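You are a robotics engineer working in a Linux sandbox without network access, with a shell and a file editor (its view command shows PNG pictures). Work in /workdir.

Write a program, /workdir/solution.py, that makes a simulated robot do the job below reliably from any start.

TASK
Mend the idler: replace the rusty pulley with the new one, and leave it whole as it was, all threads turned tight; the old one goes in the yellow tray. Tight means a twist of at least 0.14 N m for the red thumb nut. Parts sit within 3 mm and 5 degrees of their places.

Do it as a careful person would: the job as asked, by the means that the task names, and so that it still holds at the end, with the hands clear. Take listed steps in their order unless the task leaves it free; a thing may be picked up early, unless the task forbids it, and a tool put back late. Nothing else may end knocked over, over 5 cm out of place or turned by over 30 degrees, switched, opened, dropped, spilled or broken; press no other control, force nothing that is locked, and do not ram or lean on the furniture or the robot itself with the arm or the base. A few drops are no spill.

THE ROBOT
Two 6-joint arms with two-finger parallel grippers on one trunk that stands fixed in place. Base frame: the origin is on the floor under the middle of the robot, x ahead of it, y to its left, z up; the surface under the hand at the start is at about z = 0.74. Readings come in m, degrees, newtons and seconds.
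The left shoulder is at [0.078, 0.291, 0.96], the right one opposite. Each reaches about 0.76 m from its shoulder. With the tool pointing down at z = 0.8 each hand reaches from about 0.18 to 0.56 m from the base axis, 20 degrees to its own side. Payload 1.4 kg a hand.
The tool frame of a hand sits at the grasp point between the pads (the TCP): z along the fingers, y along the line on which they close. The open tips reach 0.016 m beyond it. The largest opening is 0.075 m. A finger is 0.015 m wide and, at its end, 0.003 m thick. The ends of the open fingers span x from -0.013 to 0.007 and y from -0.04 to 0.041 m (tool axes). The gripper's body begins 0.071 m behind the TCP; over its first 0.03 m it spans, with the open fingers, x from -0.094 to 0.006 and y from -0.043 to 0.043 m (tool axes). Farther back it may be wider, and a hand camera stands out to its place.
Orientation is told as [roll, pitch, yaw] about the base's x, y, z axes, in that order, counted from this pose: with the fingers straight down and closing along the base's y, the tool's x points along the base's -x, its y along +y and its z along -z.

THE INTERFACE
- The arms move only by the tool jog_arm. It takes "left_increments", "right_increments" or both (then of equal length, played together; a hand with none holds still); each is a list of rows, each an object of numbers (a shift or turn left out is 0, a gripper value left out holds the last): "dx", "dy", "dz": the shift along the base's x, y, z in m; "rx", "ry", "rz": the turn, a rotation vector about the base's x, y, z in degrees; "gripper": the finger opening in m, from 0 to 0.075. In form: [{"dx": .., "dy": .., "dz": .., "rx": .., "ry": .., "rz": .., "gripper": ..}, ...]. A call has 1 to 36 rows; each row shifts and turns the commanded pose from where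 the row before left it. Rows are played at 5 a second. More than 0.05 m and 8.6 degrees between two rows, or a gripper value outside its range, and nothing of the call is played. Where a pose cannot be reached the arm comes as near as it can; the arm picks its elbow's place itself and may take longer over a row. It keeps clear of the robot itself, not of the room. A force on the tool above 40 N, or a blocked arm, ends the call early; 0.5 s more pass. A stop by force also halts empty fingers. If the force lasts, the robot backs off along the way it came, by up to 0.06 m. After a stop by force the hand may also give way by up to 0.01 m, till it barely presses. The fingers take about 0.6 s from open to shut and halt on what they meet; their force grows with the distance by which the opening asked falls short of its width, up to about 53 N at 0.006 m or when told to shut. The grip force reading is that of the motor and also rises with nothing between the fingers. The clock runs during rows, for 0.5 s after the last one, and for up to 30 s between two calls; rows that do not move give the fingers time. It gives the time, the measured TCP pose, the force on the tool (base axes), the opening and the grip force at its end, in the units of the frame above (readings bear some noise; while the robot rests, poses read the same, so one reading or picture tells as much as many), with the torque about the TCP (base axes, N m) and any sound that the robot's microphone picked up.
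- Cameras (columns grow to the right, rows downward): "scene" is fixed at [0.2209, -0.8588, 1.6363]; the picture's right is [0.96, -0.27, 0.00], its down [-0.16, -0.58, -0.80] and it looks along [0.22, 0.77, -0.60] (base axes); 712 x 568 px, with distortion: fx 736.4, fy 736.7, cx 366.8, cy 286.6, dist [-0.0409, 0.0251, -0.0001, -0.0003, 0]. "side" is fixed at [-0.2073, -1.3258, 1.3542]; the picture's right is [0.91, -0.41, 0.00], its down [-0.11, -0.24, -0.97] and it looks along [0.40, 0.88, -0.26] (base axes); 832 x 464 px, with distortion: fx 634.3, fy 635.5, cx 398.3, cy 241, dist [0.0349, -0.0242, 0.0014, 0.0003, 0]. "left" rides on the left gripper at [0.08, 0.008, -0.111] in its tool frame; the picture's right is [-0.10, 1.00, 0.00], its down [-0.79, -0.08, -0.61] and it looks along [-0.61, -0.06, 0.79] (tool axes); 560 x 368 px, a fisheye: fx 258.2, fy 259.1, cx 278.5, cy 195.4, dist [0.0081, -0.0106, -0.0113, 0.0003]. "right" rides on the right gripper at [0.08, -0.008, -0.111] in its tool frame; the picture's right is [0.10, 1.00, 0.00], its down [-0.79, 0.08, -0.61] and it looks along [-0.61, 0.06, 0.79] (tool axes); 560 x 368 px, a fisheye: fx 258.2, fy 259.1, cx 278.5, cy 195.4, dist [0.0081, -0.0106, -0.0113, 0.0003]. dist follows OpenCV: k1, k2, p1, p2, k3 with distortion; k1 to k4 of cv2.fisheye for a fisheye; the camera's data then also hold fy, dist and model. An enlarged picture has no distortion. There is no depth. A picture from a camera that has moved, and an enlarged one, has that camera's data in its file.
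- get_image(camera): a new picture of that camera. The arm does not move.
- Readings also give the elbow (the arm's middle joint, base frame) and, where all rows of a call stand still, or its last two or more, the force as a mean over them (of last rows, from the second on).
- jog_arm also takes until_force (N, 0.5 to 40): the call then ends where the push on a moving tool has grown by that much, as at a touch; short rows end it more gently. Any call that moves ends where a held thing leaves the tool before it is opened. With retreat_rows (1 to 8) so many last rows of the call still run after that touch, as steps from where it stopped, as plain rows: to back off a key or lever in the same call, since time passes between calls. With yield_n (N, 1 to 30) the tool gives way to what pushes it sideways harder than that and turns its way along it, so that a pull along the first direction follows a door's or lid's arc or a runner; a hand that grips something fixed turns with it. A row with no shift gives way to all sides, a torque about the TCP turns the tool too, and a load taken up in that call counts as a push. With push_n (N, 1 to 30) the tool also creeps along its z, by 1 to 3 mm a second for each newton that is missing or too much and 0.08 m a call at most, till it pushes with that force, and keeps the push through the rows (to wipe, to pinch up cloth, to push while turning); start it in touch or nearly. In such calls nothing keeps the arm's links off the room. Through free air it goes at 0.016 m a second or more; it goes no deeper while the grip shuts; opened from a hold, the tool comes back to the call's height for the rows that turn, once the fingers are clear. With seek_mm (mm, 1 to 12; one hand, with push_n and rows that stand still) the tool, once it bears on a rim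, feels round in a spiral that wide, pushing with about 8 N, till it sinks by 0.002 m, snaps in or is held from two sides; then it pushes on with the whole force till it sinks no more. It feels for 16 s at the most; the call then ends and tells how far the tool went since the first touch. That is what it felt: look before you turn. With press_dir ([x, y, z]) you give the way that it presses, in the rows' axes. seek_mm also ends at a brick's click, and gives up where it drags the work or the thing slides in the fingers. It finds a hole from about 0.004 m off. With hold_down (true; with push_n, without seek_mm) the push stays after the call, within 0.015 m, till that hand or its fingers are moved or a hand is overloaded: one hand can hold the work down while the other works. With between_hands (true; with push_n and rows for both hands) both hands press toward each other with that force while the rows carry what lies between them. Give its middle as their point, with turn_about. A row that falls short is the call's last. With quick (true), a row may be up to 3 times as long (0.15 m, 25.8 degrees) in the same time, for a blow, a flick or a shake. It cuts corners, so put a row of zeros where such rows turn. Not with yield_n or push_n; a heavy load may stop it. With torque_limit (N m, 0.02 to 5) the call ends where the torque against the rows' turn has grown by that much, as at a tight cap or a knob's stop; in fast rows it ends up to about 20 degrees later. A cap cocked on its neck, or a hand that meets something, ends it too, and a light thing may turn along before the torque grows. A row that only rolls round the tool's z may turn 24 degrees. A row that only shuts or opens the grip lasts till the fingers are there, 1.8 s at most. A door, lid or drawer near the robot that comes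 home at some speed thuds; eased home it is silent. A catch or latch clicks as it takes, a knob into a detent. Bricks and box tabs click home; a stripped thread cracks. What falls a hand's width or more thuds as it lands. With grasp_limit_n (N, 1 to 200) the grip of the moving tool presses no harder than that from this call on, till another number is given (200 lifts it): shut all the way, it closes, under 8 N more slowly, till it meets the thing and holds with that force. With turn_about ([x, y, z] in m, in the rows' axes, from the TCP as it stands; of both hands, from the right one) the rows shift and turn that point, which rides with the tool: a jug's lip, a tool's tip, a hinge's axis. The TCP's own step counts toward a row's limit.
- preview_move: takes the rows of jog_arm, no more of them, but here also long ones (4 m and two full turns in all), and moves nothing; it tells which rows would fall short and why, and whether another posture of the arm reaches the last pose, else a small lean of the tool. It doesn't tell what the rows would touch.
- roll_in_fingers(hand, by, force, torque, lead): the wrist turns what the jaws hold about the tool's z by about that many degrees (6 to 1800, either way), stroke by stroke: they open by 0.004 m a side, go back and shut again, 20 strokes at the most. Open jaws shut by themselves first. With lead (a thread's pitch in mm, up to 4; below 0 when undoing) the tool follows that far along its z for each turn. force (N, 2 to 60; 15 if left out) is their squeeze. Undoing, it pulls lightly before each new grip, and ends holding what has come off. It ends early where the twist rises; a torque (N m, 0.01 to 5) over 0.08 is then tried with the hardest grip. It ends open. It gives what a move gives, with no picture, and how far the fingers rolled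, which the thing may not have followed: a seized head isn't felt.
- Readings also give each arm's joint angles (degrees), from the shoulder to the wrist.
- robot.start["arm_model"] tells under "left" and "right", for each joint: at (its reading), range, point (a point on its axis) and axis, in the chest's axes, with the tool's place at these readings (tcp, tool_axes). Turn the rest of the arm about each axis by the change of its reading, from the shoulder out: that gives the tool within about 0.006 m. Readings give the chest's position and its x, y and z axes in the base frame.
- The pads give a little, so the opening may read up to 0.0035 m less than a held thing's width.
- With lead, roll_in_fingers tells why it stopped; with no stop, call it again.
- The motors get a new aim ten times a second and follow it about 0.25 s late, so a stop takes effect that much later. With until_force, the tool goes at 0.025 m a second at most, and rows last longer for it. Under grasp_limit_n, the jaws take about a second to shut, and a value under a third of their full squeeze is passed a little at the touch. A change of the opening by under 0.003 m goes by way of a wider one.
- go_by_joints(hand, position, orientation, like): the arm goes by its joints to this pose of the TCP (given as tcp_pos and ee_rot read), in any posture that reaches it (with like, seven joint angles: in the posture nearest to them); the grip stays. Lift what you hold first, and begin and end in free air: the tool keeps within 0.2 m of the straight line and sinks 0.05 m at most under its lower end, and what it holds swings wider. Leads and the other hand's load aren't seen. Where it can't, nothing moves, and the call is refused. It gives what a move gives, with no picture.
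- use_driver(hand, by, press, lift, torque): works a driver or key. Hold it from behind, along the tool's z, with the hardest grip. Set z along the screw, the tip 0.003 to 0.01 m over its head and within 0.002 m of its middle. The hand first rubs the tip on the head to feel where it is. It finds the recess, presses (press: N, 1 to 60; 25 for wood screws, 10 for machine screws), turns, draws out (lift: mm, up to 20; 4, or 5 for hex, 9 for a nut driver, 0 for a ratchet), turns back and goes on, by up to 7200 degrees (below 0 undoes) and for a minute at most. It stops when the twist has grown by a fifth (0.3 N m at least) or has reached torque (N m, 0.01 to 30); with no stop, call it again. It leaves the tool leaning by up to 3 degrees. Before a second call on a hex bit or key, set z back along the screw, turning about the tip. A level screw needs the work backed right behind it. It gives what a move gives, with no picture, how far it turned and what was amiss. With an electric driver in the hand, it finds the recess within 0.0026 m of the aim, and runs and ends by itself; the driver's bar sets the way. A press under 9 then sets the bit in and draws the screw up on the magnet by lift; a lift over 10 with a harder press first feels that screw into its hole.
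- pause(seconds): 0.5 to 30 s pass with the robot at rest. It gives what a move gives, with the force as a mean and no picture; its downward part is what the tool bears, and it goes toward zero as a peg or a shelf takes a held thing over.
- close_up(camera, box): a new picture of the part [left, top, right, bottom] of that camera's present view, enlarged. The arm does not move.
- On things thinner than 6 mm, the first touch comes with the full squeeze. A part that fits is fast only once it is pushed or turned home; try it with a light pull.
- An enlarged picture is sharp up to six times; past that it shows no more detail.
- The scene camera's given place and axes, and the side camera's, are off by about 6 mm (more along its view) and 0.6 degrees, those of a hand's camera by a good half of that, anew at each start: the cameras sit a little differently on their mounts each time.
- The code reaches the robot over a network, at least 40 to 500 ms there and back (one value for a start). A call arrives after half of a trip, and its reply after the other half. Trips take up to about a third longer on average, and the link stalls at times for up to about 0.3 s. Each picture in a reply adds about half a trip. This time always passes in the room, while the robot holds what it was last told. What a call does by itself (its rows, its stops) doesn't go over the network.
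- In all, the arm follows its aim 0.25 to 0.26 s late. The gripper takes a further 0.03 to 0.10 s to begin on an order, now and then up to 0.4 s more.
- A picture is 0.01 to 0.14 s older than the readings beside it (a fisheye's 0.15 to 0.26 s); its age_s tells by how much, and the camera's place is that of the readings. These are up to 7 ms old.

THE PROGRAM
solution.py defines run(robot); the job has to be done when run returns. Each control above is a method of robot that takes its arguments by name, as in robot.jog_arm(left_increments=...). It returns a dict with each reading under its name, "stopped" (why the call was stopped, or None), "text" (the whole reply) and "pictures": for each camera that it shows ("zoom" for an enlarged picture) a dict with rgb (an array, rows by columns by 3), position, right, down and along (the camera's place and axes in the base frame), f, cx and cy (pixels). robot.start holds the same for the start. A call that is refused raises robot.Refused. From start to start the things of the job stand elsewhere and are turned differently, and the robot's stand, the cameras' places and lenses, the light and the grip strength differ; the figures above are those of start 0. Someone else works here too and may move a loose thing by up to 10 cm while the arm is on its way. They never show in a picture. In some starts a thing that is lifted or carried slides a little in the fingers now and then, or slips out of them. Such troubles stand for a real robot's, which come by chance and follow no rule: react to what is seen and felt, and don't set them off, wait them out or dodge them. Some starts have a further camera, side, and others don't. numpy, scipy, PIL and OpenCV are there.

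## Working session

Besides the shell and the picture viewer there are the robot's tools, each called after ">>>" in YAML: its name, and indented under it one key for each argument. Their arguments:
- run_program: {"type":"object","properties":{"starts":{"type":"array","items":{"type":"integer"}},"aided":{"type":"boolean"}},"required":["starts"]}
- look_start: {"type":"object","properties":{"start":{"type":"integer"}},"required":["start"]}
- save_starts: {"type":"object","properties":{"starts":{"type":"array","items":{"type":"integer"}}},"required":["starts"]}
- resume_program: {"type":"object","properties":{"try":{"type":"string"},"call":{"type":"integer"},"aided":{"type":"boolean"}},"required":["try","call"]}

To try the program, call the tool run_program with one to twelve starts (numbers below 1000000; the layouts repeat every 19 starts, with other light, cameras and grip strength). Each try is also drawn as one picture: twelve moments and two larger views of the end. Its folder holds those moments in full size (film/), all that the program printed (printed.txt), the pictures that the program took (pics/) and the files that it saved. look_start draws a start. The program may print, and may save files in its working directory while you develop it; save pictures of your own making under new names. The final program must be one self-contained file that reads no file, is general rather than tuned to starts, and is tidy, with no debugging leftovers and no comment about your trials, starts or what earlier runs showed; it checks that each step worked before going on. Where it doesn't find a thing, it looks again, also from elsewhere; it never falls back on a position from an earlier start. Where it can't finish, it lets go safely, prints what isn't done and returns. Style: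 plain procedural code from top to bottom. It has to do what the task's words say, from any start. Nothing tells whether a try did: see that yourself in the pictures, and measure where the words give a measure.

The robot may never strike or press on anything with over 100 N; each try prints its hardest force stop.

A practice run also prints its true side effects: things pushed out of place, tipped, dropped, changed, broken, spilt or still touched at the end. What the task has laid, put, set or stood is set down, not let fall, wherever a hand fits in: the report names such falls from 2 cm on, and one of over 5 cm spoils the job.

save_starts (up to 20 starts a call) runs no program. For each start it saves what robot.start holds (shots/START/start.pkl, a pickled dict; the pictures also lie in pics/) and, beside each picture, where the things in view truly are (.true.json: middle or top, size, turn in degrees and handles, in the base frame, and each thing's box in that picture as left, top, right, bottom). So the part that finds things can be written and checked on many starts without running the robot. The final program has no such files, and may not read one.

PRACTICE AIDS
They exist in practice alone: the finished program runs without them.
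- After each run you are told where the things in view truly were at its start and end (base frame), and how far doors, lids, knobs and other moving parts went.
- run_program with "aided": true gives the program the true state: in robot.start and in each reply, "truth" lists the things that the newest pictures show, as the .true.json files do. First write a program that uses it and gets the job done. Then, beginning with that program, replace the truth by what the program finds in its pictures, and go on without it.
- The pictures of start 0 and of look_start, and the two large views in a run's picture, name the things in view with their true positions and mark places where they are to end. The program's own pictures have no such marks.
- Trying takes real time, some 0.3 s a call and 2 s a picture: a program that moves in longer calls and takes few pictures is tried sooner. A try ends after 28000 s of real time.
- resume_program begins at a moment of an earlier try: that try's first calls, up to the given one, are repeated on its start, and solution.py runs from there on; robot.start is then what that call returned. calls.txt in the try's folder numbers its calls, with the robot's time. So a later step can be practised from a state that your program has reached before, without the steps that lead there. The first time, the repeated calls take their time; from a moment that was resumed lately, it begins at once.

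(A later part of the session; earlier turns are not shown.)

```bash
cd /workdir; cat src/d_motion.py src/e_idler.py
```

```text
# ---------------------------------------------------------------- arms

REST = {}
TRAVEL_HEIGHT = 120.0
LEAST_ELBOW_BEND = 46.0
CROSSBAR = block(170, 435, 700, 850)


class Mishap(Exception):
    """A step did not work and is to be tried again."""


class Stuck(Exception):
    """The job cannot go on."""


def new_arm(robot, side):
    start = robot.start
    arm = SimpleNamespace(robot=robot, side=side, model=start['arm_model'][side], lens=start['pictures'][side], reply=start,
                          chest=pose(rotation_from(start['chest axes']), np.multiply(start['chest position'], 1000)),
                          base=np.eye(4), offsets=np.zeros(6), views=[], knows_mount=False, table_tint=None,
                          load=None, grasp=None, goal=np.eye(4), failed_goals=[])
    arm.command = read_pose(arm)
    arm.mount = inverse(arm.command) @ camera_pose(arm.lens)
    arm.shoulder = apply(arm.chest, np.multiply(arm.model['point'][0], 1000))
    arm.limits = np.array(arm.model['range'])[MOVING_JOINTS].T + [[4], [-4]]
    arm.limits[0, 2] = LEAST_ELBOW_BEND
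    return arm


def reading(arm, name):
    return np.array(arm.reply[f'{arm.side}_{name}'])


def opening(arm):
    return 1000 * float(reading(arm, 'grip_width'))


def read_pose(arm):
    roll, pitch, yaw = reading(arm, 'ee_rot')
    return pose(yawed(yaw) @ turn([0, pitch, 0]) @ turn([roll, 0, 0]) @ FINGERS_DOWN, 1000 * reading(arm, 'tcp_pos'))


def forward(arm, joints):
    """The tool's pose in the robot's base frame at these joint angles, and its motion per radian of each."""
    model, frame, axes, pivots = arm.model, arm.chest, [], []
    for angle, joint in zip(joints, MOVING_JOINTS):
        axis, pivot = np.divide(model['axis'][joint], length(model['axis'][joint])), np.multiply(model['point'][joint], 1000)
        axes.append(frame[:3, :3] @ axis)
        pivots.append(apply(frame, pivot))
        rotation = turn(axis * (angle - model['at'][joint]))
        frame = frame @ pose(rotation, pivot - rotation @ pivot)
    frame = frame @ pose(rotation_from(model['tool_axes']), np.multiply(model['tcp'], 1000))
    return frame, np.c_[np.cross(axes, frame[:3, 3] - pivots), axes].T


def joints_for(arm, goal, low=-np.inf, high=np.inf):
    """Joint angles within limits for a pose in the base frame, leaning the tool if need be, and by how much they miss it."""
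    joints = reading(arm, 'joint angles')[MOVING_JOINTS].clip(low, high)
    weights = np.array([1, 1, 1, 60, 60, 60])
    for _ in range(60):
        frame, motion = forward(arm, joints)
        miss = weights * np.r_[goal[:3, 3] - frame[:3, 3], np.radians(turn_vector(goal[:3, :3] @ frame[:3, :3].T))]
        motion = motion * weights[:, None]
        for _ in range(3):
            step = np.degrees(np.linalg.solve(motion.T @ motion + (1 + 50 * length(miss)) * np.eye(6), motion.T @ miss))
            motion[:, ((joints <= low) & (step < 0)) | ((joints >= high) & (step > 0))] = 0
        if abs(step).max() < 2e-3:
            break
        joints = (joints + step * min(1, 20 / abs(step).max())).clip(low, high)
    return joints, length(miss)


def aim(arm, frame):
    """The joint readings at which the tool is truly at or near a pose, and by how much it misses that."""
    joints, miss = joints_for(arm, inverse(arm.base) @ frame, *(arm.limits + arm.offsets))
    return joints - arm.offsets, miss


def parking(arm):
    """Where the hand waits while the other one works, in the base frame."""
    return np.array([280, arm.shoulder[1], TABLE_HEIGHT + 260])


def shortfall(arm, frame):
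    """By about how many millimetres and degrees the arm fails to reach a pose, or comes too near the robot's body or other hand."""
    joints, miss = aim(arm, frame)
    tool = forward(arm, joints)[0]
    eye = (tool @ arm.mount)[:3, 3]
    hand = np.array([tool[:3, 3], eye])
    gaps = [*(distance_to([CROSSBAR], hand) - [70, 40]), *(length((hand - parking(arm) * [1, -1, 1])[:, :2]) - 175),
            length((eye - arm.shoulder)[:2]) - 112]
    return miss + 10 * max(0, -min(gaps))


def true_pose(arm, as_read):
    return arm.base @ forward(arm, joints_for(arm, as_read)[0] + arm.offsets)[0]


def tool_pose(arm):
    return true_pose(arm, read_pose(arm))


def hand_pose(point, yaw, tilt):
    """The tool's pose with the fingertips on both sides of a point, pointing down and by tilt towards yaw."""
    rotation = yawed(yaw) @ turn([0, -tilt, 0]) @ FINGERS_DOWN
    return pose(rotation, point - rotation @ [6.6, 0, 13.4] - yawed(yaw) @ [3.6, 0, 0])


def outward(arm, point):
    return heading(point - apply(arm.base, arm.shoulder))


def distance_from(arm, point):
    return length((point - apply(arm.base, arm.shoulder))[:2])


def aside(arm, tool):
    """How far the hand is turned from facing straight away from its shoulder."""
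    return wrapped(heading(tool[:, 1]) - 90 - outward(arm, tool[:3, 3]))


def failures(arm, tool):
    """How often something has gone wrong with the hand at or over this pose."""
    return sum(close_to(tool, goal, 15, 8) for goal in arm.failed_goals)


def grip(width):
    return {'gripper': width / 1000}


def path(start, end, stride, swing=7.5):
    shift, rotation = end[:3, 3] - start[:3, 3], turn_vector(end[:3, :3] @ start[:3, :3].T)
    count = max(1, int(np.ceil(max(length(shift) / stride, length(rotation) / swing))))
    return [pose(turn(rotation * k / count) @ start[:3, :3], start[:3, 3] + shift * k / count) for k in range(1, count + 1)]


def play(arm, steps, **options):
    """Plays poses and grip rows one after the other, and checks that they ran through and that the load is still held."""
    rows, scale = [], 3 if options.get('quick') else 1
    for step in steps:
        if isinstance(step, dict):
            rows.append(dict(step))
            continue
        goal = forward(arm, aim(arm, step)[0])[0]
        for frame in path(arm.command, goal, 48 * scale, 8.4 * scale):
            values = np.r_[(frame - arm.command)[:3, 3] / 1000, turn_vector(frame[:3, :3] @ arm.command[:3, :3].T)]
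            rows.append(dict(zip(('dx', 'dy', 'dz', 'rx', 'ry', 'rz'), values.tolist())))
            arm.command = frame
    for first in range(0, len(rows), 36):
        arm.reply = arm.robot.jog_arm(**{f'{arm.side}_increments': rows[first:first + 36]}, **options)
        cut_short = arm.reply['stopped'] or 'out of reach' in arm.reply['text'] and 'out of reach'
        if cut_short:
            take_up_lag(arm)
        if arm.load and opening(arm) < arm.load.width - 9:
            arm.load.hint, arm.load.fell = tool_pose(arm) @ arm.grasp, True
            arm.load, arm.goal = None, np.eye(4)
            raise Mishap('it slipped out of the fingers')
        if cut_short:
            raise Mishap(f'the arm did not get there ({cut_short})')


def take_up_lag(arm):
    """From here on, count moves from where the tool is rather than from where it was sent."""
    arm.command = read_pose(arm)


def go(arm, *goals, stride=35, then=()):
    stops, arm.goal = [true_pose(arm, arm.command), *goals], goals[-1]
    play(arm, [frame for start, end in zip(stops, goals) for frame in path(start, end, stride)] + [REST, *then])


def rise(arm, height, stride=10):
    go(arm, shifted(true_pose(arm, arm.command), height * UP), stride=stride)


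def descend(arm, goal):
    """Goes down to a pose, working off the lag of the soft joints on the way."""
    go(arm, shifted(goal, 9 * UP), stride=12)
    take_up_lag(arm)
    go(arm, goal, stride=5)
    if tool_pose(arm)[2, 3] > goal[2, 3] + 3:
        rise(arm, 30)
        raise Mishap('something is in the way of the fingers')


def slide(arm, height, step, give=2.5):
    """Moves straight up or down till the tool stays behind by so much, eases off, and tells how far it came."""
    take_up_lag(arm)
    start = tool_pose(arm)
    for sent in np.linspace(0, height, int(np.ceil(abs(height) / step)) + 1)[1:]:
        go(arm, shifted(start, sent * UP), stride=3)
        came = tool_pose(arm)[2, 3] - start[2, 3]
        if abs(sent) - abs(came) > give:
            go(arm, shifted(start, came * UP))
            break
    return came


def travel(arm, goal, height=TRAVEL_HEIGHT, then=()):
    """Goes up, round the shoulder and down to a pose, keeping the fingertips at least at that height on the way."""
    start, shoulder = true_pose(arm, arm.command), apply(arm.base, arm.shoulder) * [1, 1, 0]
    if close_to(goal, start, 12, 20):
        height = max(start[2, 3], goal[2, 3]) - 15
    first, last = (shifted(frame, UP * max(0, height + 15 - frame[2, 3])) for frame in (start, goal))
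    swing = wrapped(outward(arm, last[:3, 3]) - outward(arm, first[:3, 3])) / 2
    halfway = pose(yawed(swing + (aside(arm, last) - aside(arm, first)) / 2) @ first[:3, :3],
                   shoulder + (yawed(swing) @ (first[:3, 3] - shoulder) + yawed(-swing) @ (last[:3, 3] - shoulder)) / 2)
    go(arm, first, halfway, last, goal, then=then)


def withdraw(arm):
    if arm.views or read_pose(arm)[1, 3] / arm.shoulder[1] < 1:
        travel(arm, arm.base @ pose(FINGERS_DOWN, parking(arm)), height=200)


# ---------------------------------------------------------------- the hand's camera

def camera(arm):
    return tool_pose(arm) @ arm.mount


def overview(arm):
    return arm.robot.get_image(camera=arm.side)['pictures'][arm.side]


def close_up(arm, points, margin=5):
    """An enlarged picture of points given in the camera's frame."""
    size = np.array(arm.lens['rgb'].shape[1::-1])
    spots = pixels(arm.lens, points)
    low, high = np.clip([spots.min(0) - margin, spots.max(0) + margin], 0, size)
    half = np.maximum(high - low, 94) / 2
    middle = np.clip((low + high) / 2, half, size - half)
    box = [int(round(value)) for value in (*(middle - half), *(middle + half))]
    return arm.robot.close_up(camera=arm.side, box=box)['pictures']['zoom']


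def screens(arm, with_load=True):
    """What the hand and its load hide, in the camera's frame."""
    load = placed(arm.load.solids, arm.grasp) if arm.load and with_load else []
    return placed(finger_solids(opening(arm) + 1.5 * bool(arm.load)) + load, inverse(arm.mount))


def find_mount(arm):
    """Finds from the open fingers' silhouette where the camera truly sits on the hand."""
    told = inverse(arm.mount)
    picture = close_up(arm, apply(told, [[5, y, z] for y in (-50, 50) for z in (20, -30)]), margin=10)
    edges = finger_outline(opening(arm))
    fingers = SimpleNamespace(outline=lambda eye: edges, solids=[])
    guesses = [shifted(told, [0, 0, depth]) for depth in np.arange(-10, 10.1, 2)]
    frame, quality = match_shape(picture, fingers, guesses, 13, [4, 4, 4, 0.25, 0.25, 0.25], grain=0.8)
    if quality > 0.75:
        arm.mount, arm.knows_mount = inverse(frame), True
    return arm.knows_mount


# ---------------------------------------------------------------- colours

# A tint is the logarithms of red and of blue over green. These are their ranges, counted from the table's tint.
COLOURS = {'bare': [(-0.14, 0.2), (-0.17, 0.11)], 'grey': [(-0.3, 0.03), (0.12, 0.55)], 'yellow': [(-0.15, 0.3), (-4, -0.3)],
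           'rust': [(0.25, 0.9), (-0.9, 0.15)], 'red': [(0.8, 4), (-0.1, 2)], 'blue': [(-4, -0.3), (0.5, 4)]}
CELL = 3.0


def level_grid(x_range, y_range):
    x, y = np.meshgrid(np.arange(*x_range, CELL), np.arange(*y_range, CELL))
    return np.dstack([x, y, 0 * x])


GROUND = level_grid((-399, 400), (-240, 261))


def tints_at(picture, points):
    """The tints of rows of points in the camera's frame; not a number where the picture shows nothing."""
    level = np.log(cv2.GaussianBlur(picture['rgb'].astype('f4'), (0, 0), 0.7) + 6)
    tints = np.where(level.max(2, keepdims=True) > np.log(18), level[..., ::2] - level[..., 1:2], np.nan)
    spots = np.where(points[..., 2:] > 0.3 * length(points)[..., None], pixels(picture, points), -10)
    return cv2.remap(tints, spots.astype('f4'), None, cv2.INTER_LINEAR, borderValue=(np.nan, np.nan))


def coloured(tints, colour):
    least, most = np.transpose(COLOURS[colour])
    return ((tints > least) & (tints < most)).all(-1)


# ---------------------------------------------------------------- the things of the job

TIPPED = 10.0


def new_job(robot):
    """A thing's frame is its pose, or None while it is held or not known; its hint is the pose where it was last."""
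    def thing(shape, x=0.0, z=0.0, seated=True):
        seat = pose(LEVEL, [x, 0, z])
        return SimpleNamespace(**shape, seat=seat, frame=seat if seated else None, hint=pose(LEVEL, [0, 100, 0]), fell=False)
    job = SimpleNamespace(robot=robot, arms=[new_arm(robot, side) for side in ('left', 'right')], workers=[], arm=None,
                          nuts=[thing(NUT, x, NUT_SEAT) for x in (STUD_X, -STUD_X)], bridge=thing(BRIDGE, 0, BRIDGE_SEAT),
                          rusty=thing(RUSTY, STUD_X, PULLEY_SEAT), new=thing(PULLEY, STUD_X, PULLEY_SEAT, seated=False),
                          tray=thing(TRAY, seated=False), bare=np.zeros(GROUND.shape[:2], bool))
    job.things = [*job.nuts, job.bridge, job.rusty, job.new, job.tray]
    return job


def solids_of(job, but=None, margin=0):
    known = [thing for thing in job.things if thing.frame is not None and thing is not but]
    return [solid + [0, 0, 0, margin] for thing in known for solid in placed(thing.solids, thing.frame)]


def forget(thing):
    if thing.frame is not None:
        thing.hint, thing.frame = thing.frame, None


def middle_of(part, frame):
    return apply(frame, part.height / 2 * UP)


def centred(part, rotation, middle):
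    return pose(rotation, middle - rotation[:, 2] * part.height / 2)


def over_tray(job, point):
    return job.tray.frame is not None and (abs(apply(inverse(job.tray.frame), point)[:2]) < job.tray.patch).all()


def whereabouts(job, part):
    """Whether a part is on the 'idler' in its place, upright in the 'tray' or on the 'table', or 'elsewhere'."""
    off, middle = inverse(part.seat) @ part.frame, middle_of(part, part.frame)
    if length(off[:2, 3]) < 2.5 and length(off[:2, 0] - [1, 0]) < (9 if part.round else 0.07) and lean(off) < 5 and off[2, 3] < part.play:
        return 'idler'
    if middle[2] > 15 or lean(part.frame) > TIPPED:
        return 'elsewhere'
    return 'tray' if over_tray(job, middle) else 'table'


# ---------------------------------------------------------------- finding the idler

def spot_idler(picture):
    """How well the best place with two red nuts over a blue rail matches, and its pose in the base frame."""
    grid, view = level_grid((150, 750), (-650, 650)) + TABLE_HEIGHT * UP, inverse(camera_pose(picture))
    table = np.nanmedian(tints_at(picture, apply(view, grid)), (0, 1))
    nuts, bridge, rail = (cv2.blur(coloured(tints_at(picture, apply(view, grid + z * UP)) - table, colour).astype('f4'), (size, size))
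                          for colour, z, size in (('red', 91, 7), ('blue', 80, 5), ('blue', 24, 5)))
    best = (0.0, np.eye(4))
    for yaw in range(0, 180, 4):
        def at(layer, x):
            return np.roll(layer, np.round(-x * yawed(yaw)[:2, 0] / CELL).astype(int), (1, 0))
        ends = [sum(at(rail, s * x) for x in (66, 78, 90)) / 3 for s in (-1, 1)]
        score = np.sqrt(abs(at(nuts, STUD_X) * at(nuts, -STUD_X))) * (0.2 + ends[0] + ends[1] + bridge)
        score[length(grid[..., :2] - [60, 0]) > 640] = 0
        _, top, _, (column, row) = cv2.minMaxLoc(score)
        if top > best[0]:
            best = (top, pose(yawed(yaw), grid[row, column]))
    return best


def see_idler(job, arm, rough=False):
    """The idler's pose in the frame of the hand's camera, or None."""
    idler = SimpleNamespace(outline=idler_outline, solids=IDLER_SOLIDS + solids_of(job, margin=1))
    guess, spread = inverse(camera(arm)), [10, 10, 10, 3.5, 3.5, 3.5]
    picture = close_up(arm, apply(guess, IDLER_BOX), margin=20 if rough else 6)
    guesses = [deeper(guess, depth) for depth in (-4, -2, 0, 2, 4)]
    frame, quality = match_shape(picture, idler, guesses, 8, spread, screens(arm), 1.0, 3)
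    if quality < (0.8 if len(arm.views) < 3 else 0.65):
        guesses = [deeper(guess @ pose(turn([roll, pitch, yaw])), depth) for roll in (-4, 0, 4) for pitch in (-4, 0, 4)
                   for yaw in (-6, -3, 0, 3, 6) for depth in (-16, -8, 0, 8, 16)]
        wider = match_shape(picture, idler, guesses, 30, spread, screens(arm), 1.4, 8)
        frame, quality = wider if wider[1] > quality else (frame, quality)
    return frame if quality > 0.65 else None


def learn(arm, idler):
    """Adds a view of the idler to those from which the arm's joint errors and the idler's place are reckoned."""
    arm.views.append((joints_for(arm, read_pose(arm))[0], inverse(arm.mount @ idler)))
    first = forward(arm, arm.views[0][0])[0] @ inverse(arm.views[0][1])

    def idler_in_base(values):
        return pose(yawed(heading(first[:, 0]) + values[9]), [*(first[:2, 3] + values[6:8]), TABLE_HEIGHT + values[8]])

    def misfit(values):
        errors = [inverse(idler_in_base(values) @ tool) @ forward(arm, joints + values[:6])[0] for joints, tool in arm.views]
        return np.concatenate([np.r_[error[:3, 3] / 0.8, turn_vector(error[:3, :3]) / 0.15] for error in errors]
                              + [values / [2, 2, 2, 2, 2, 2, 30, 30, 2, 6]])
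    values = least_squares(misfit, np.zeros(10)).x
    arm.offsets, arm.base = values[:6], inverse(idler_in_base(values))


def study_idler(job, arm):
    """Looks at the idler from afar and then from several sides, and so learns the arm's errors."""
    yaw, away = outward(arm, ORIGIN), distance_from(arm, ORIGIN)
    for side in (0, 25, -25):
        if not arm.knows_mount:
            travel(arm, hand_pose(200 * UP - yawed(yaw)[:, 0] * max(away - 270, 0), yaw + side, 0), 190, [grip(75), REST])
            find_mount(arm)
    if not arm.knows_mount:
        raise Mishap('the hand camera does not show the fingers clearly')
    travel(arm, hand_pose(170 * UP - yawed(yaw)[:, 0] * 70, yaw, 12), 160)
    picture = overview(arm)
    score, found = spot_idler(picture)
    if score > 0.5 and length(apply(arm.base, found[:3, 3])) < 80:
        arm.base = inverse(found @ pose(yawed(180 * ((arm.base @ found)[0, 0] < 0))))
    around = GROUND[None, (length(GROUND) < 200) & (GROUND[..., 1] > -90) & (length(GROUND) > 110)]
    arm.table_tint = np.nanmedian(tints_at(picture, apply(inverse(camera(arm)), around)), (0, 1))
    for side, tilt, back, height in ((0, 15, 50, 150), (-45, 22, 30, 135), (45, 22, 30, 135), (0, 30, 20, 130), (20, 10, 60, 140)):
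        if len(arm.views) < 4:
            go(arm, hand_pose(height * UP - yawed(yaw + side)[:, 0] * back, yaw + side, tilt))
            idler = see_idler(job, arm, rough=not arm.views)
            if idler is not None:
                learn(arm, idler)
    if len(arm.views) < 3:
        raise Mishap('the idler is not seen clearly')


def use(job, arm):
    """Makes this the working arm, with the other one out of its way."""
    if job.arm is not arm:
        withdraw(job.arms[arm is job.arms[0]])
        job.arm = arm
    if len(arm.views) < 3:
        study_idler(job, arm)
        for other in job.arms:
            other.base = other.base if other.views else arm.base


def find_idler(job):
    """Finds the idler in any camera's picture, if need be in new ones with the arms drawn aside."""
    pictures = job.robot.start['pictures']
    score, found = spot_idler(pictures['scene'])
    if score < 1:
        for arm in job.arms:
            withdraw(arm)
        pictures = [job.robot.get_image(camera=name)['pictures'][name] for name in pictures]
        score, found = max(map(spot_idler, pictures), key=lambda entry: entry[0])
    if score < 0.5:
        raise Stuck('the idler is not found')
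    for arm in job.arms:
        arm.base = inverse(found @ pose(yawed(180 * (found[:2, 1] @ found[:2, 3] > 0))))
    near, far = sorted(job.arms, key=lambda arm: distance_from(arm, ORIGIN))
    job.workers = [near, far] if distance_from(far, ORIGIN) < 580 else [near]


def find_rust(job):
    """Tells from the colour of their rims on which stud the rusty pulley sits."""
    arm = job.workers[0]
    use(job, arm)
    travel(arm, hand_pose([0, 50, 130], -90, 25))
    idler = take_bearings(job, arm)
    picture, eye = close_up(arm, apply(idler, corners(50, 20, 45, 90))), inverse(idler)[:3, 3]
    rims = {x: [ring(12.5, z, 20, x, middle=heading(eye - [x, 0, 0]), span=150)[:, :3] for z in (62, 65, 68)] for x in (STUD_X, -STUD_X)}
    rust = {x: coloured(tints_at(picture, apply(idler, rim)) - arm.table_tint, 'rust').mean() for x, rim in rims.items()}
    x = max(rust, key=rust.get)
    if rust[x] < rust[-x] + 0.2:
        raise Mishap('no rusty pulley is seen under the bridge')
    job.rusty.frame = job.rusty.seat = job.new.seat = pose(LEVEL, [x, 0, PULLEY_SEAT])


def take_bearings(job, arm):
    """Corrects the arm's reckoning by a look at the idler, and gives the idler's pose in the camera's frame."""
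    idler = see_idler(job, arm)
    if idler is None:
        raise Mishap('the idler is not seen clearly')
    arm.base = shifted(arm.base, NUT_SEAT * UP - apply(camera(arm) @ idler, NUT_SEAT * UP))
    return idler
```

```bash
cd /workdir; cat src/f_loose.py src/g_plan.py
```

```text
# ---------------------------------------------------------------- finding loose things

VIEWPOINTS = np.array([[0, 140, 0], [0, 20, 0]] + [[s * x, y, 0] for x, y in ((170, 90), (140, -20), (90, 210)) for s in (1, -1)])


def blinds(job, arm, view, but=None, margin=0):
    """All that is known to stand in the way of the camera's view, in its frame."""
    return screens(arm) + placed(IDLER_SOLIDS + solids_of(job, but, margin), view)


def survey(job, arm, thing):
    """Takes a picture of the table, notes where it is bare, and gives its tints at the height of the thing."""
    picture, view = overview(arm), inverse(camera(arm))
    seen = apply(view, GROUND + min(0.7 * thing.height, 12) * UP)
    tints = tints_at(picture, seen) - arm.table_tint
    shown = ~np.isnan(tints[..., 0])
    shown[shown] = ~hidden(seen[shown], np.zeros(3), [solid + [0, 0, 0, 2] for solid in blinds(job, arm, view, thing)])
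    job.bare[shown] = coloured(tints, 'bare')[shown]
    return np.where(shown[..., None], tints, np.nan)


def likely_places(tints, thing):
    """The poses, best first, at which a patch of the thing's colour and size lies on free ground."""
    own = coloured(tints, thing.colour)
    evidence = own.astype('f4') - (~own & (coloured(tints, 'bare') | coloured(tints, 'yellow')))
    cells, yaws, scores = level_grid((-90, 91), (-90, 91)), [0] if thing.round else range(0, 180, 6), []
    for yaw in yaws:
        beyond = (abs(cells @ yawed(yaw))[..., :2] - thing.patch).max(-1)
        core, rim = beyond < 0, (beyond > 9) & (beyond < 18)
        kernel = cv2.GaussianBlur(core / core.sum() - rim / rim.sum(), (0, 0), 0.5 + min(thing.patch) / 20)
        scores.append(cv2.filter2D(evidence, -1, kernel, borderType=cv2.BORDER_CONSTANT))
    score, places = np.max(scores, axis=0), []
    while len(places) < 4 and score.max() > 1.05:
        cell = np.unravel_index(score.argmax(), score.shape)
        yaw = yaws[np.argmax([layer[cell] for layer in scores])]
        place = pose(yawed(yaw + 180 * (yawed(yaw)[:, 0] @ thing.hint[:3, 0] < 0)), GROUND[cell])
        places.append((length((place - thing.hint)[:2, 3]) / 1500 - score[cell], place))
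        score[length(GROUND - GROUND[cell]) < 22 + max(thing.patch)] = 0
    return [place for _, place in sorted(places, key=lambda entry: entry[0])]


def fit_tray(tray, tints, eye, guess):
    """Finds the pose near the guessed one in which the tray's silhouette covers what is yellow; tells whether there is one."""
    near = length(GROUND - guess[:3, 3]) < 130
    ground = eye + (GROUND[near] + 12 * UP - eye) * eye[2] / (eye[2] - 12)
    evidence = coloured(tints[near], 'yellow') - 1.0 * coloured(tints[near], 'bare')

    def covered(frame):
        return evidence[hidden(ground, eye, placed([TRAY_BULK], frame))]
    moves, fits = np.indices((3, 3, 3)).reshape(3, -1).T - 1, [guess, guess @ pose(yawed(90))]
    for step in (12, 8, 5, 3, 2):
        fits = [max((fit @ pose(yawed(yaw), [x, y, 0]) for x, y, yaw in step * moves), key=lambda frame: covered(frame).sum()) for fit in fits]
    best = max(fits, key=lambda frame: covered(frame).sum())
    found = covered(best).mean() > 0.55
    tray.frame = best if found else tray.frame
    return found


def postures(part, expected):
    """Groups of ways in which a part may be turned: as expected, the other way up where that matters, and tipped."""
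    if not part.round:
        leans = [[0, pitch, 0] for pitch in (8, 16, 28, 42)] + [[roll, 0, 0] for roll in (20, 40)]
        return [[yawed(yaw) @ expected for yaw in (0, -6, 6, -12, 12)],
                [yawed(heading(expected[:, 0]) + yaw) @ turn(np.multiply(s, by)) for yaw in range(-24, 25, 8) for by in leans for s in (1, -1)]]
    tipped = [yawed(yaw) @ turn([roll, 0, 0]) for yaw in range(0, 360, 20) for roll in range(30, 151 if part.threaded else 91, 30)]
    return [[expected], [expected @ turn([180, 0, 0])], tipped] if part.threaded else [[expected], tipped]


def see_part(job, arm, part, groups, within, view):
    """The pose in which an enlarged picture shows a part near the guessed ones, or None; the first group of guesses is favoured."""
    expected = view @ groups[0][0]
    picture = close_up(arm, apply(expected, part.box + np.sign(part.box - part.box.mean(0)) * 0.7 * within))
    spread, screening, best = [4, 4, 4, 2, 2, 1e-3 if part.round else 4], blinds(job, arm, view, part), (0.55, None)
    for guesses in groups:
        frame, quality = match_shape(picture, part, [view @ guess for guess in guesses], within, spread, screening, max(0.6, expected[2, 3] / 350))
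        frame = inverse(view) @ frame
        collar_up = lean(frame) > 180 - TIPPED
        best = max(best, (quality - 0.08 * (guesses is not groups[0]) + 0.16 * collar_up, frame), key=lambda fit: fit[0])
    return best[1]


def see_lying(job, arm, part, guess):
    """Looks closely at a part that should lie loose near a pose; tells whether it does."""
    eye, middle = camera(arm)[:3, 3], middle_of(part, guess)
    middles = [middle + depth * (middle - eye) / length(middle - eye) for depth in (0, -7, 7)]
    groups = [[centred(part, rotation, middle) for rotation in group for middle in middles] for group in postures(part, guess[:3, :3])]
    frame = see_part(job, arm, part, groups, 20, inverse(camera(arm)))
    if frame is None:
        return False
    middle, level = middle_of(part, frame), abs(wrapped(lean(frame), 180)) < TIPPED
    if level:
        frame = centred(part, yawed(heading(frame[:, 0])) @ turn([180 * (frame[2, 2] < 0), 0, 0]), middle)
    sight, clearance = middle - eye, apply(frame, part.box)[:, 2].min() - TRAY_FLOOR * over_tray(job, middle)
    propped = distance_to(IDLER_SOLIDS + solids_of(job, part), apply(frame, part.outline(1e3 * UP)[:, :3])).min() < 6
    if propped and clearance > 0.035 * length(sight):
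        part.frame = frame
    elif abs(clearance) < 0.045 * length(sight) and (level or propped or part.round and abs(lean(frame) - 90) < TIPPED):
        part.frame = shifted(frame, -sight * clearance / sight[2])
    else:
        return False
    return True


def see_on_stud(job, arm, part):
    """Looks closely at a part that should be on its stud, at any height; tells whether it is."""
    guesses = [shifted(part.seat, height * UP) for height in np.arange(0, STUD_TOP + 2 - part.seat[2, 3], 3)]
    frame = see_part(job, arm, part, [guesses], 5, take_bearings(job, arm))
    if frame is not None:
        part.frame = frame
    return frame is not None


def look_for(job, arm, thing):
    """Looks for a thing on the table from where the hand is; tells whether it was found."""
    tints = survey(job, arm, thing)
    for place in likely_places(tints, thing):
        if fit_tray(thing, tints, camera(arm)[:3, 3], place) if thing is job.tray else see_lying(job, arm, thing, place):
            return True
    return False


def overlooking(arm, point, side):
    """The tool's pose from which the hand's camera overlooks the table round a point."""
    foot, yaw = apply(arm.base, arm.shoulder) * [1, 1, 0], outward(arm, point)
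    reach = np.clip(distance_from(arm, point) - 70, 205, 400)
    return hand_pose(foot + yawed(yaw)[:, 0] * reach + 200 * UP, yaw + side, (reach - 205) / 10)


def viewpoints(job, near):
    """The arms and poses from which to look over the table, beginning near a point."""
    for side in (0, 40, -40):
        for point in [near, *sorted(VIEWPOINTS, key=lambda point: length(point - near))]:
            views = [(arm, overlooking(arm, point, side)) for arm in ([job.arm] if job.arm.load else job.workers)]
            arm, view = min(views, key=lambda entry: distance_from(entry[0], point) + 200 * (entry[0] is not job.arm) + 4 * shortfall(*entry))
            if shortfall(arm, view) < 50 and not failures(arm, view):
                yield arm, view


def locate(job, thing):
    """Looks for a thing from one place after another, beginning near where it was last."""
    forget(thing)
    if thing is not job.tray and length((thing.hint - thing.seat)[:2, 3]) < 25:
        travel(job.arm, hand_pose(thing.seat[:3, 3] * [1, 1, 0] + 125 * UP, outward(job.arm, thing.seat[:3, 3]), 28))
        if see_on_stud(job, job.arm, thing):
            return
    for arm, view in viewpoints(job, thing.hint[:3, 3]):
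        use(job, arm)
        travel(arm, view, 190)
        if look_for(job, arm, thing):
            return
    raise Stuck(f'the {thing.name} is not found')


# ---------------------------------------------------------------- choosing how to hold and where to put

SPARE_OPENING = 18.0
HOVER = 40.0
LEAST_TILT, MOST_TILT = -35.0, 44.0


def levelling_tilt(grasp):
    """The tilt of the hand at which a part so held is upright."""
    return np.degrees(np.arctan2(-grasp[0, 2], -grasp[2, 2]))


def grasps(part):
    """The ways to hold a part, as its pose in the tool's frame, each with what speaks against it.

    A tipped part is best held so that tilting the hand sets it upright, or at least turns it most of the way.
    """
    if lean(part.frame) < TIPPED:
        return [(inverse(hand_pose(part.grip * UP, yaw, tilt)), abs(tilt - 22) / 8)
                for tilt in (22, 12, 31, 40, 47) for yaw in ([0] if part.round else [0, 180])]
    point, holds = middle_of(part, part.frame), []
    point[2] = max(point[2], apply(part.frame, part.box)[:, 2].min() + 9.5)
    for yaw in heading(part.frame[:, 2 * part.round]) + np.array([0, 180]):
        for tilt in (MOST_TILT, 25, 5, -15, -30):
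            rotation = hand_pose(point, yaw, tilt)[:3, :3]
            grasp = inverse(pose(rotation, point - rotation @ [1.5, 0, 10])) @ part.frame
            holds.append((grasp, abs(levelling_tilt(grasp) - np.clip(levelling_tilt(grasp), LEAST_TILT, MOST_TILT))))
    return holds


def stance(job, arm, part, frame, grasp, any_heading=False):
    """The cost and the pose of the tool that best holds a part by this grasp at this place."""
    solids = [TABLE_SOLID] + IDLER_SOLIDS + solids_of(job, part)
    hand, rim, options = hand_points(part.width + SPARE_OPENING), apply(frame, ring(9, part.height, 8)[:, :3]), []
    for yaw in range(0, 360, 12) if any_heading or part.round and abs(frame[2, 2]) > 0.98 else [0]:
        tool = pose(yawed(yaw) @ frame[:3, :3], frame[:3, 3]) @ inverse(grasp)
        if abs(aside(arm, tool)) < 100:
            points = apply(tool, hand)
            gaps = np.array([distance_to([solid], points).min() for solid in solids])
            if gaps.min() > 0.3:
                column, row = ((points[points[:, 2] < 40] - GROUND[0, 0])[:, :2] / CELL).astype(int).clip(0, np.subtract(job.bare.shape[::-1], 1)).T
                clutter = (~job.bare[row, column]).sum() / 40
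                unseen = hidden(rim, (tool @ arm.mount)[:3, 3] + HOVER * UP, solids[1:]).mean()
                options.append((abs(aside(arm, tool)) / 30 + (10 - gaps[1:]).clip(0).max() + clutter + 6 * unseen + failures(arm, tool), tool))
    for cost, tool in sorted(options, key=lambda option: option[0]):
        if shortfall(arm, tool) < 0.3 and shortfall(arm, shifted(tool, HOVER * UP)) < 3:
            return cost, tool
    return np.inf, None


def tool_for(job, arm, part, frame, grasp, any_heading=False):
    tool = stance(job, arm, part, frame, grasp, any_heading)[1]
    if tool is None:
        raise Mishap('the hand does not fit there')
    return tool


def tray_spots(job):
    """Poses in the tray, beginning with its middle."""
    return [job.tray.frame @ pose(LEVEL, [x, y, TRAY_FLOOR]) for y in (0, 12, -12) for x in (0, 20, -20)]


def table_spots(job, part, wish):
    """Poses on the bare table with room round them for the part and the fingers, beginning near the wished place."""
    taken = distance_to(IDLER_SOLIDS + solids_of(job), GROUND.reshape(-1, 3) + 7 * UP).reshape(job.bare.shape) < 6
    free = cv2.morphologyEx(job.bare.astype('u1'), cv2.MORPH_CLOSE, np.ones((3, 3))) * ~taken
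    room = CELL * cv2.distanceTransform(np.pad(free, 1), cv2.DIST_L2, 5)[1:-1, 1:-1] - part.box[:, 0].max()
    cost = length((GROUND - wish)[..., :2]) + 10 * (35 - room).clip(0) + 3 * (abs(GROUND[..., 1] - 90) - 55).clip(0)
    cost[room < 12], spots = np.inf, []
    while len(spots) < 16 and cost.min() < np.inf:
        spots.append(pose(LEVEL, GROUND[np.unravel_index(cost.argmin(), cost.shape)]))
        cost[length(GROUND - spots[-1][:3, 3]) < 30] = np.inf
    return spots


def choose_spot(job, arm, part, grasp, spots):
    """The cost and the pose of the first spot that suits the hand well, or else of the best one."""
    options = [(np.inf, None)]
    for spot in spots:
        options.append((stance(job, arm, part, spot, grasp, True)[0], spot))
        if options[-1][0] < 6:
            break
    return min(options, key=lambda option: option[0])


def plan(job, part, place):
    """The arm and the grasp for taking a part to a place, or to the table if it is tipped or no arm manages the whole way."""
    options, place = [(np.inf, None, None, None)], place if lean(part.frame) < TIPPED else 'table'
    for arm in sorted(job.workers, key=lambda arm: arm is not job.arm):
        for grasp, effort in grasps(part):
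            effort += 15 * (arm is not job.arm)
            if all(effort < option[0] for option in options):
                effort += stance(job, arm, part, part.frame, grasp)[0]
            if all(effort < option[0] for option in options):
                onward = (stance(job, arm, part, part.seat, grasp)[0] if place == 'idler' else
                          choose_spot(job, arm, part, grasp, tray_spots(job))[0] if place == 'tray' else 0)
                options.append((effort + min(onward, 100), arm, grasp, place if onward < 100 else 'table'))
    return min(options, key=lambda option: option[0])[1:]
```

```bash
cd /workdir; cat src/h_handle.py src/i_nuts.py src/y_job.py
```

```text
# ---------------------------------------------------------------- taking and putting

def see_load(arm):
    """Measures how the held part sits between the fingers; tells whether it is seen clearly."""
    part, guess = arm.load, inverse(arm.mount) @ arm.grasp
    picture, spread = close_up(arm, apply(guess, part.box * 1.3), 12), [4, 4, 4, 6, 6, 1e-3 if part.round else 4]
    fingers, axis, best = screens(arm, with_load=False), inverse(arm.grasp)[:3, 1], (guess, 0.0)
    for angles, within in ((range(-4, 5, 2), 9), (range(-40, 41, 4), 16)):
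        if best[1] < 0.75:
            guesses = [deeper(guess @ pose(turn(axis * angle)), depth) for angle in angles for depth in (0, -2.5, 2.5, -5, 5)]
            best = max(best, match_shape(picture, part, guesses, within, spread, fingers, 0.6, 8), key=lambda fit: fit[1])
    if best[1] > 0.55:
        arm.grasp = arm.mount @ best[0]
    return best[1] > 0.55


def look_again(job, arm, part):
    """Makes sure, from close above, that a part is where it should be."""
    on_idler = length(part.frame[:2, 3] - part.seat[:2, 3]) < 10 and part.frame[2, 3] > part.seat[2, 3] - 5
    if not (see_on_stud(job, arm, part) if on_idler else see_lying(job, arm, part, part.frame)):
        forget(part)
        raise Mishap('it is not where it should be')


def resting_pose(job, part):
    """A part's pose, rid of the errors of measuring it where it is known to sit square on its stud."""
    return shifted(part.seat, max(0, part.frame[2, 3] - part.seat[2, 3]) * UP) if whereabouts(job, part) == 'idler' else part.frame


def pick_up(job, arm, part, grasp):
    tool = tool_for(job, arm, part, resting_pose(job, part), grasp)
    for _ in range(4):
        travel(arm, shifted(tool, HOVER * UP), then=[grip(part.width + SPARE_OPENING), REST])
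        look_again(job, arm, part)
        frame = resting_pose(job, part)
        aimed, tool = tool, tool_for(job, arm, part, frame, grasp)
        if close_to(tool, aimed, 10, 15):
            break
    else:
        raise Mishap('it does not stay where it is seen')
    descend(arm, tool)
    play(arm, [grip(0), REST], grasp_limit_n=200)
    check_grip(arm, part)
    if not lift_off(arm, part, frame):
        let_go(arm, part)
        raise Mishap('it does not come off')


def check_grip(arm, part):
    if not -5 < opening(arm) - part.width < 2.5:
        let_go(arm, part)
        raise Mishap('the fingers did not close on it')


def lift_off(arm, part, frame):
    """Lifts a gripped part, with no more than a light pull while it is on a stud; tells whether it came."""
    forget(part)
    arm.load, arm.grasp = part, inverse(tool_pose(arm)) @ frame
    height = STUD_TOP + 7 - frame[2, 3]
    if frame[2, 3] > part.seat[2, 3] - 5 and slide(arm, height, 5.5, give=5) < height - 5:
        part.frame, arm.load = frame, None
        return False
    rise(arm, 25)
    return True


def let_go(arm, part, frame=None):
    """Opens the fingers and draws them up; frame is where the part should then be."""
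    forget(part)
    part.frame, arm.load = frame, None
    play(arm, [grip(max(part.width + SPARE_OPENING, opening(arm))), REST])
    rise(arm, HOVER)


def footing(arm, least_tilt):
    """The grasp of an upright part that would stand as the held one does, once the hand has levelled that as far as it may."""
    part, hand = arm.load, pose(hand_pose(ORIGIN, 0, np.clip(levelling_tilt(arm.grasp), least_tilt, MOST_TILT))[:3, :3])
    box, fingers = apply(hand @ arm.grasp, part.box), apply(hand, hand_points(part.width + SPARE_OPENING))
    return inverse(hand) @ pose(LEVEL, [*box.mean(0)[:2], min(box[:, 2].min(), fingers[:, 2].min() - 1)])


def landing(job, arm, place, wish):
    """A spot for the held part in the tray or on the table, and the tool's pose for it; looks round if none is known."""
    views = viewpoints(job, wish)
    while True:
        spots = tray_spots(job) if place == 'tray' else table_spots(job, arm.load, wish)
        for grasp in (footing(arm, least_tilt) for least_tilt in (LEAST_TILT, -25, 0, 20)):
            spot = choose_spot(job, arm, arm.load, grasp, spots)[1]
            if spot is not None:
                return spot, tool_for(job, arm, arm.load, spot, grasp, True)
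        _, view = next(views, (arm, None))
        if view is None or place == 'tray':
            raise Mishap(f'no free spot is seen for the {arm.load.name}')
        travel(arm, view, 190)
        survey(job, arm, arm.load)


def set_down(job, arm, place):
    """Sets the held part down in the tray or on a free spot of the table."""
    part = arm.load
    spot, tool = landing(job, arm, place, part.seat[:3, 3] * [2.5, 0, 0] + [0, 90, 0])
    for _ in range(4):
        travel(arm, shifted(tool, 110 * UP))
        if place == 'table':
            survey(job, arm, part)
        elif not look_for(job, arm, job.tray):
            locate(job, job.tray)
        see_load(arm)
        spot, tool = landing(job, arm, place, spot[:3, 3])
        if close_to(tool, arm.goal, 25, 30):
            break
    travel(arm, shifted(tool, 60 * UP))
    go(arm, shifted(tool, 8 * UP), stride=12)
    if slide(arm, -25, 2.5) < -22.5:
        raise Mishap('the table is not felt')
    part.fell = False
    let_go(arm, part, tool_pose(arm) @ arm.grasp)
    look_again(job, arm, part)


def line_up(job, arm, tool, goal):
    """Brings the held part, by sight, to a pose just over the studs; gives the tool's pose that does so and the part's height."""
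    for attempt, gain in enumerate((1, 0.7, 0.6, 0.5, 0.5, 0.5, 0.5, 0.5, 0.5)):
        approach = pose(yawed(2) @ tool[:3, :3], tool[:3, 3] + 10 * UP + 4 * yawed(outward(arm, goal[:3, 3]))[:, 1])
        go(arm, approach, shifted(tool, 4 * UP), tool, stride=6)
        if not see_load(arm):
            raise Mishap('it is not seen clearly between the fingers')
        idler = see_idler(job, arm)
        if idler is None:
            raise Mishap('the idler is not seen clearly')
        seen = inverse(arm.mount @ idler) @ arm.grasp
        askew = np.degrees(np.cross(seen[:3, 2], UP)) if arm.load.round else turn_vector(goal[:3, :3] @ seen[:3, :3].T)
        off = goal[:3, 3] - seen[:3, 3]
        if length(off[:2]) < arm.load.leeway + 0.1 * attempt and -2.5 < off[2] < 1.5 and length(askew[:2]) < 2 and abs(askew[2]) < 1:
            return tool, seen[2, 3]
        gain = 1 if length(off) > 3 else gain
        tool = pose(turn(gain * askew) @ seen[:3, :3], seen[:3, 3] + gain * off) @ inverse(seen) @ tool
        if shortfall(arm, tool) > 2:
            raise Mishap('it sits too far askew in the fingers')
    raise Mishap('it does not come into line with the stud')


def put_on(job, arm):
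    """Lowers the held part over its stud as far as it slides."""
    part = arm.load
    over = shifted(part.seat, (STUD_TOP + 2.5 - part.seat[2, 3]) * UP)
    travel(arm, shifted(tool_for(job, arm, part, part.seat, arm.grasp), (over[2, 3] - part.seat[2, 3] + 20) * UP))
    see_load(arm)
    tool = shifted(tool_for(job, arm, part, part.seat, arm.grasp), (over[2, 3] - part.seat[2, 3] + 3) * UP)
    ahead = yawed(heading(tool[:, 1]) - 90)[:, 0]
    for search in (0, 0, 1, -1, 2, -2):
        tool, height = line_up(job, arm, tool, shifted(over, 0.8 * search * ahead))
        height += slide(arm, STUD_TOP - 5.5 - height, 4)
        if height < STUD_TOP - 2.8:
            break
    else:
        raise Mishap('it does not go over the stud')
    slide(arm, part.seat[2, 3] - height - 5, 3 if part.threaded else 4, give=2.5 if part.threaded else 3.5)
    let_go(arm, part, part.seat)
    look_again(job, arm, part)


# ---------------------------------------------------------------- turning the nuts

SQUEEZE = 36.0
TIGHT = 0.2


def sweep(arm, nut):
    """The hand's tilt and the headings, in rising order, through which this arm can turn a nut."""
    point = nut.seat[:3, 3] + (nut.grip + THREAD) * UP
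    yaws = outward(arm, point) + np.arange(-70, 71, 20)
    return max(((tilt, [yaw for yaw in yaws if shortfall(arm, hand_pose(point, yaw, tilt)) < 0.3]) for tilt in (22, 28, 34, 40)),
               key=lambda entry: len(entry[1]) - entry[0] / 8)


def nut_height(job, nut):
    """Brings a hand over a nut and measures how far it is above the bridge."""
    arm = max(job.workers, key=lambda arm: min(len(sweep(arm, nut)[1]), 5) + 0.5 * (arm is job.arm))
    tilt, yaws = sweep(arm, nut)
    if len(yaws) < 2:
        raise Stuck('no hand can turn the thumb nut')
    use(job, arm)
    travel(arm, hand_pose(nut.seat[:3, 3] + 40 * UP, np.mean(yaws), tilt), then=[grip(nut.width + SPARE_OPENING), REST])
    look_again(job, arm, nut)
    if whereabouts(job, nut) != 'idler':
        raise Mishap('it does not sit square on its stud')
    return nut.frame[2, 3] - NUT_SEAT


def spin(arm, nut, travel_by):
    """Turns a nut, stroke by stroke, so that it travels by so much along its stud; above 0 undoes it, and ends holding it once it is free."""
    undoing = travel_by > 0
    tilt, yaws = sweep(arm, nut)
    yaws = np.array(yaws if undoing else yaws[::-1])
    lead, height = (yaws - yaws[0]) / 360 * PITCH, max(nut.frame[2, 3] - NUT_SEAT, 0)

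    def hand(yaw, height):
        return hand_pose(nut.seat[:3, 3] + (height + nut.grip) * UP, yaw, tilt)
    go(arm, hand(yaws[0], height + 25))
    descend(arm, hand(yaws[0], height))
    for _ in range(int(np.ceil(travel_by / lead[-1]))):
        stroke = [hand(yaw, min(height + rise, THREAD) - 1.5 * (not undoing)) for yaw, rise in zip(yaws, lead)]
        play(arm, [grip(0), *stroke, REST], quick=True, grasp_limit_n=200 if undoing else SQUEEZE)
        check_grip(arm, nut)
        height = min(height + lead[-1], THREAD)
        if undoing and height > THREAD - 1 and lift_off(arm, nut, shifted(nut.seat, height * UP)):
            return
        play(arm, [grip(nut.width + 12), *(hand(yaw, height) for yaw in yaws[::-1]), REST], quick=True)
        take_up_lag(arm)


def unscrew(job, nut):
    height = nut_height(job, nut)
    spin(job.arm, nut, max(THREAD - height, 0) + 2.5)
    if not job.arm.load:
        raise Mishap('it does not come off its thread')


def twist_at(arm, point, yaw, tilt):
    """Turns the hand to a heading and gives the torque that it feels about the vertical through a point."""
    play(arm, [hand_pose(point, yaw, tilt), REST], quick=True)
    force, torque = (arm.base[:3, :3] @ reading(arm, name) for name in ('ft_force', 'wrist_torque'))
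    return (torque + np.cross((tool_pose(arm)[:3, 3] - point) / 1000, force))[2]


def tighten(arm, nut):
    """Turns a nut in short steps till three grips in a row feel it tight; the grip is light enough to slip before the thread suffers."""
    tilt, yaws = sweep(arm, nut)
    point, steps = nut.seat[:3, 3] + (nut.grip + 0.7) * UP, [yaws[-1] - 8, *yaws[-2::-1]]
    go(arm, hand_pose(point + 25 * UP, yaws[-1], tilt))
    descend(arm, hand_pose(point, yaws[-1], tilt))
    idle = [twist_at(arm, point, yaw, tilt) for yaw in steps]
    yaw, turned, stops = steps[-1], 0, 0
    while stops < 3 and turned < 5 * 360:
        play(arm, [grip(nut.width + 12), *(hand_pose(point, back, tilt) for back in yaws if back > yaw), REST], quick=True)
        take_up_lag(arm)
        play(arm, [grip(0), REST], grasp_limit_n=SQUEEZE if turned < 3 * 360 else 200)
        check_grip(arm, nut)
        for yaw, friction in zip(steps, idle):
            tight = twist_at(arm, point, yaw, tilt) - friction > TIGHT
            if tight:
                break
        turned += yaws[-1] - yaw
        stops = tight * (stops * (yaw in steps[:2]) + 1)
    play(arm, [grip(nut.width + 12), REST])
    take_up_lag(arm)
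    return stops == 3


def screw_down(job, nut):
    height = nut_height(job, nut)
    while height > 2.3:
        travel_by = min(height - 1.9, 2.5)
        spin(job.arm, nut, -travel_by)
        before, height = height, nut_height(job, nut)
        if travel_by > 1.5 and before - height < 0.5:
            raise Mishap('its thread does not take')
    tight = tighten(job.arm, nut)
    if abs(nut_height(job, nut)) > 1 or not tight:
        raise Mishap('it is not tight on the bridge')


# ---------------------------------------------------------------- the job

def free_hand(job):
    """Sets down what the working hand still holds, and opens it."""
    arm = job.arm
    if arm and arm.load:
        set_down(job, arm, 'table')
    elif arm and opening(arm) < 32:
        play(arm, [grip(42), REST])


def bring(job, part, place):
    """Takes a part from wherever it is to the 'idler', the 'tray' or the 'table', and sees that it is there."""
    for _ in range(6):
        if part.frame is None:
            locate(job, part)
        now = whereabouts(job, part)
        if now == place and not (now == 'tray' and part.fell):
            return
        if now == 'idler' and part.threaded:
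            unscrew(job, part)
            set_down(job, job.arm, place)
            continue
        arm, grasp, next_place = plan(job, part, place)
        if arm is None and now == place:
            return
        if arm is None:
            forget(part)
            raise Mishap('no hand gets at it')
        use(job, arm)
        pick_up(job, arm, part, grasp)
        if next_place == 'idler':
            put_on(job, arm)
        else:
            set_down(job, arm, next_place)
    raise Mishap(f'it does not get to the {place}')


def fit_nut(job, nut):
    bring(job, nut, 'idler')
    screw_down(job, nut)


def check_tray(job):
    locate(job, job.tray)
    locate(job, job.rusty)
    bring(job, job.rusty, 'tray')


def persist(job, name, action, arguments):
    """Does one step of the job, and begins it anew after each mishap."""
    for _ in range(8):
        try:
            free_hand(job)
            return action(job, *arguments)
        except Mishap as mishap:
            print(f'{name}: {mishap}')
            for arm in job.arms:
                arm.failed_goals.append(arm.goal)
                if job.arm and arm is not job.arm and 'meet the other arm' in job.arm.reply['text']:
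                    rise(arm, 60)
    raise Stuck('the step failed again and again')


def clear_away(job):
    """Leaves the hand empty and out of the way, whatever has happened."""
    for _ in range(3):
        try:
            free_hand(job)
            if job.arm:
                withdraw(job.arm)
            return
        except (Mishap, Stuck, job.robot.Refused) as trouble:
            print(f'clearing away: {trouble}')


def run(robot):
    job = new_job(robot)
    first, second = job.nuts
    steps = [('find the idler', find_idler), ('find the rusty pulley', find_rust),
             ('find the tray', locate, job.tray), ('find the new pulley', locate, job.new),
             ('take the first nut off', bring, first, 'table'), ('take the second nut off', bring, second, 'table'),
             ('take the bridge off', bring, job.bridge, 'table'), ('put the rusty pulley in the tray', bring, job.rusty, 'tray'),
             ('put the new pulley on', bring, job.new, 'idler'), ('put the bridge on', bring, job.bridge, 'idler'),
             ('screw the first nut tight', fit_nut, first), ('screw the second nut tight', fit_nut, second),
             ('see that the rusty pulley is in the tray', check_tray)]
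    try:
        while steps:
            name, action, *arguments = steps[0]
            persist(job, name, action, arguments)
            steps.pop(0)
        print('The idler is mended.')
    except (Stuck, robot.Refused) as trouble:
        print(f'Stopped: {trouble}. Not done: {", ".join(step[0] for step in steps)}.')
    clear_away(job)
```

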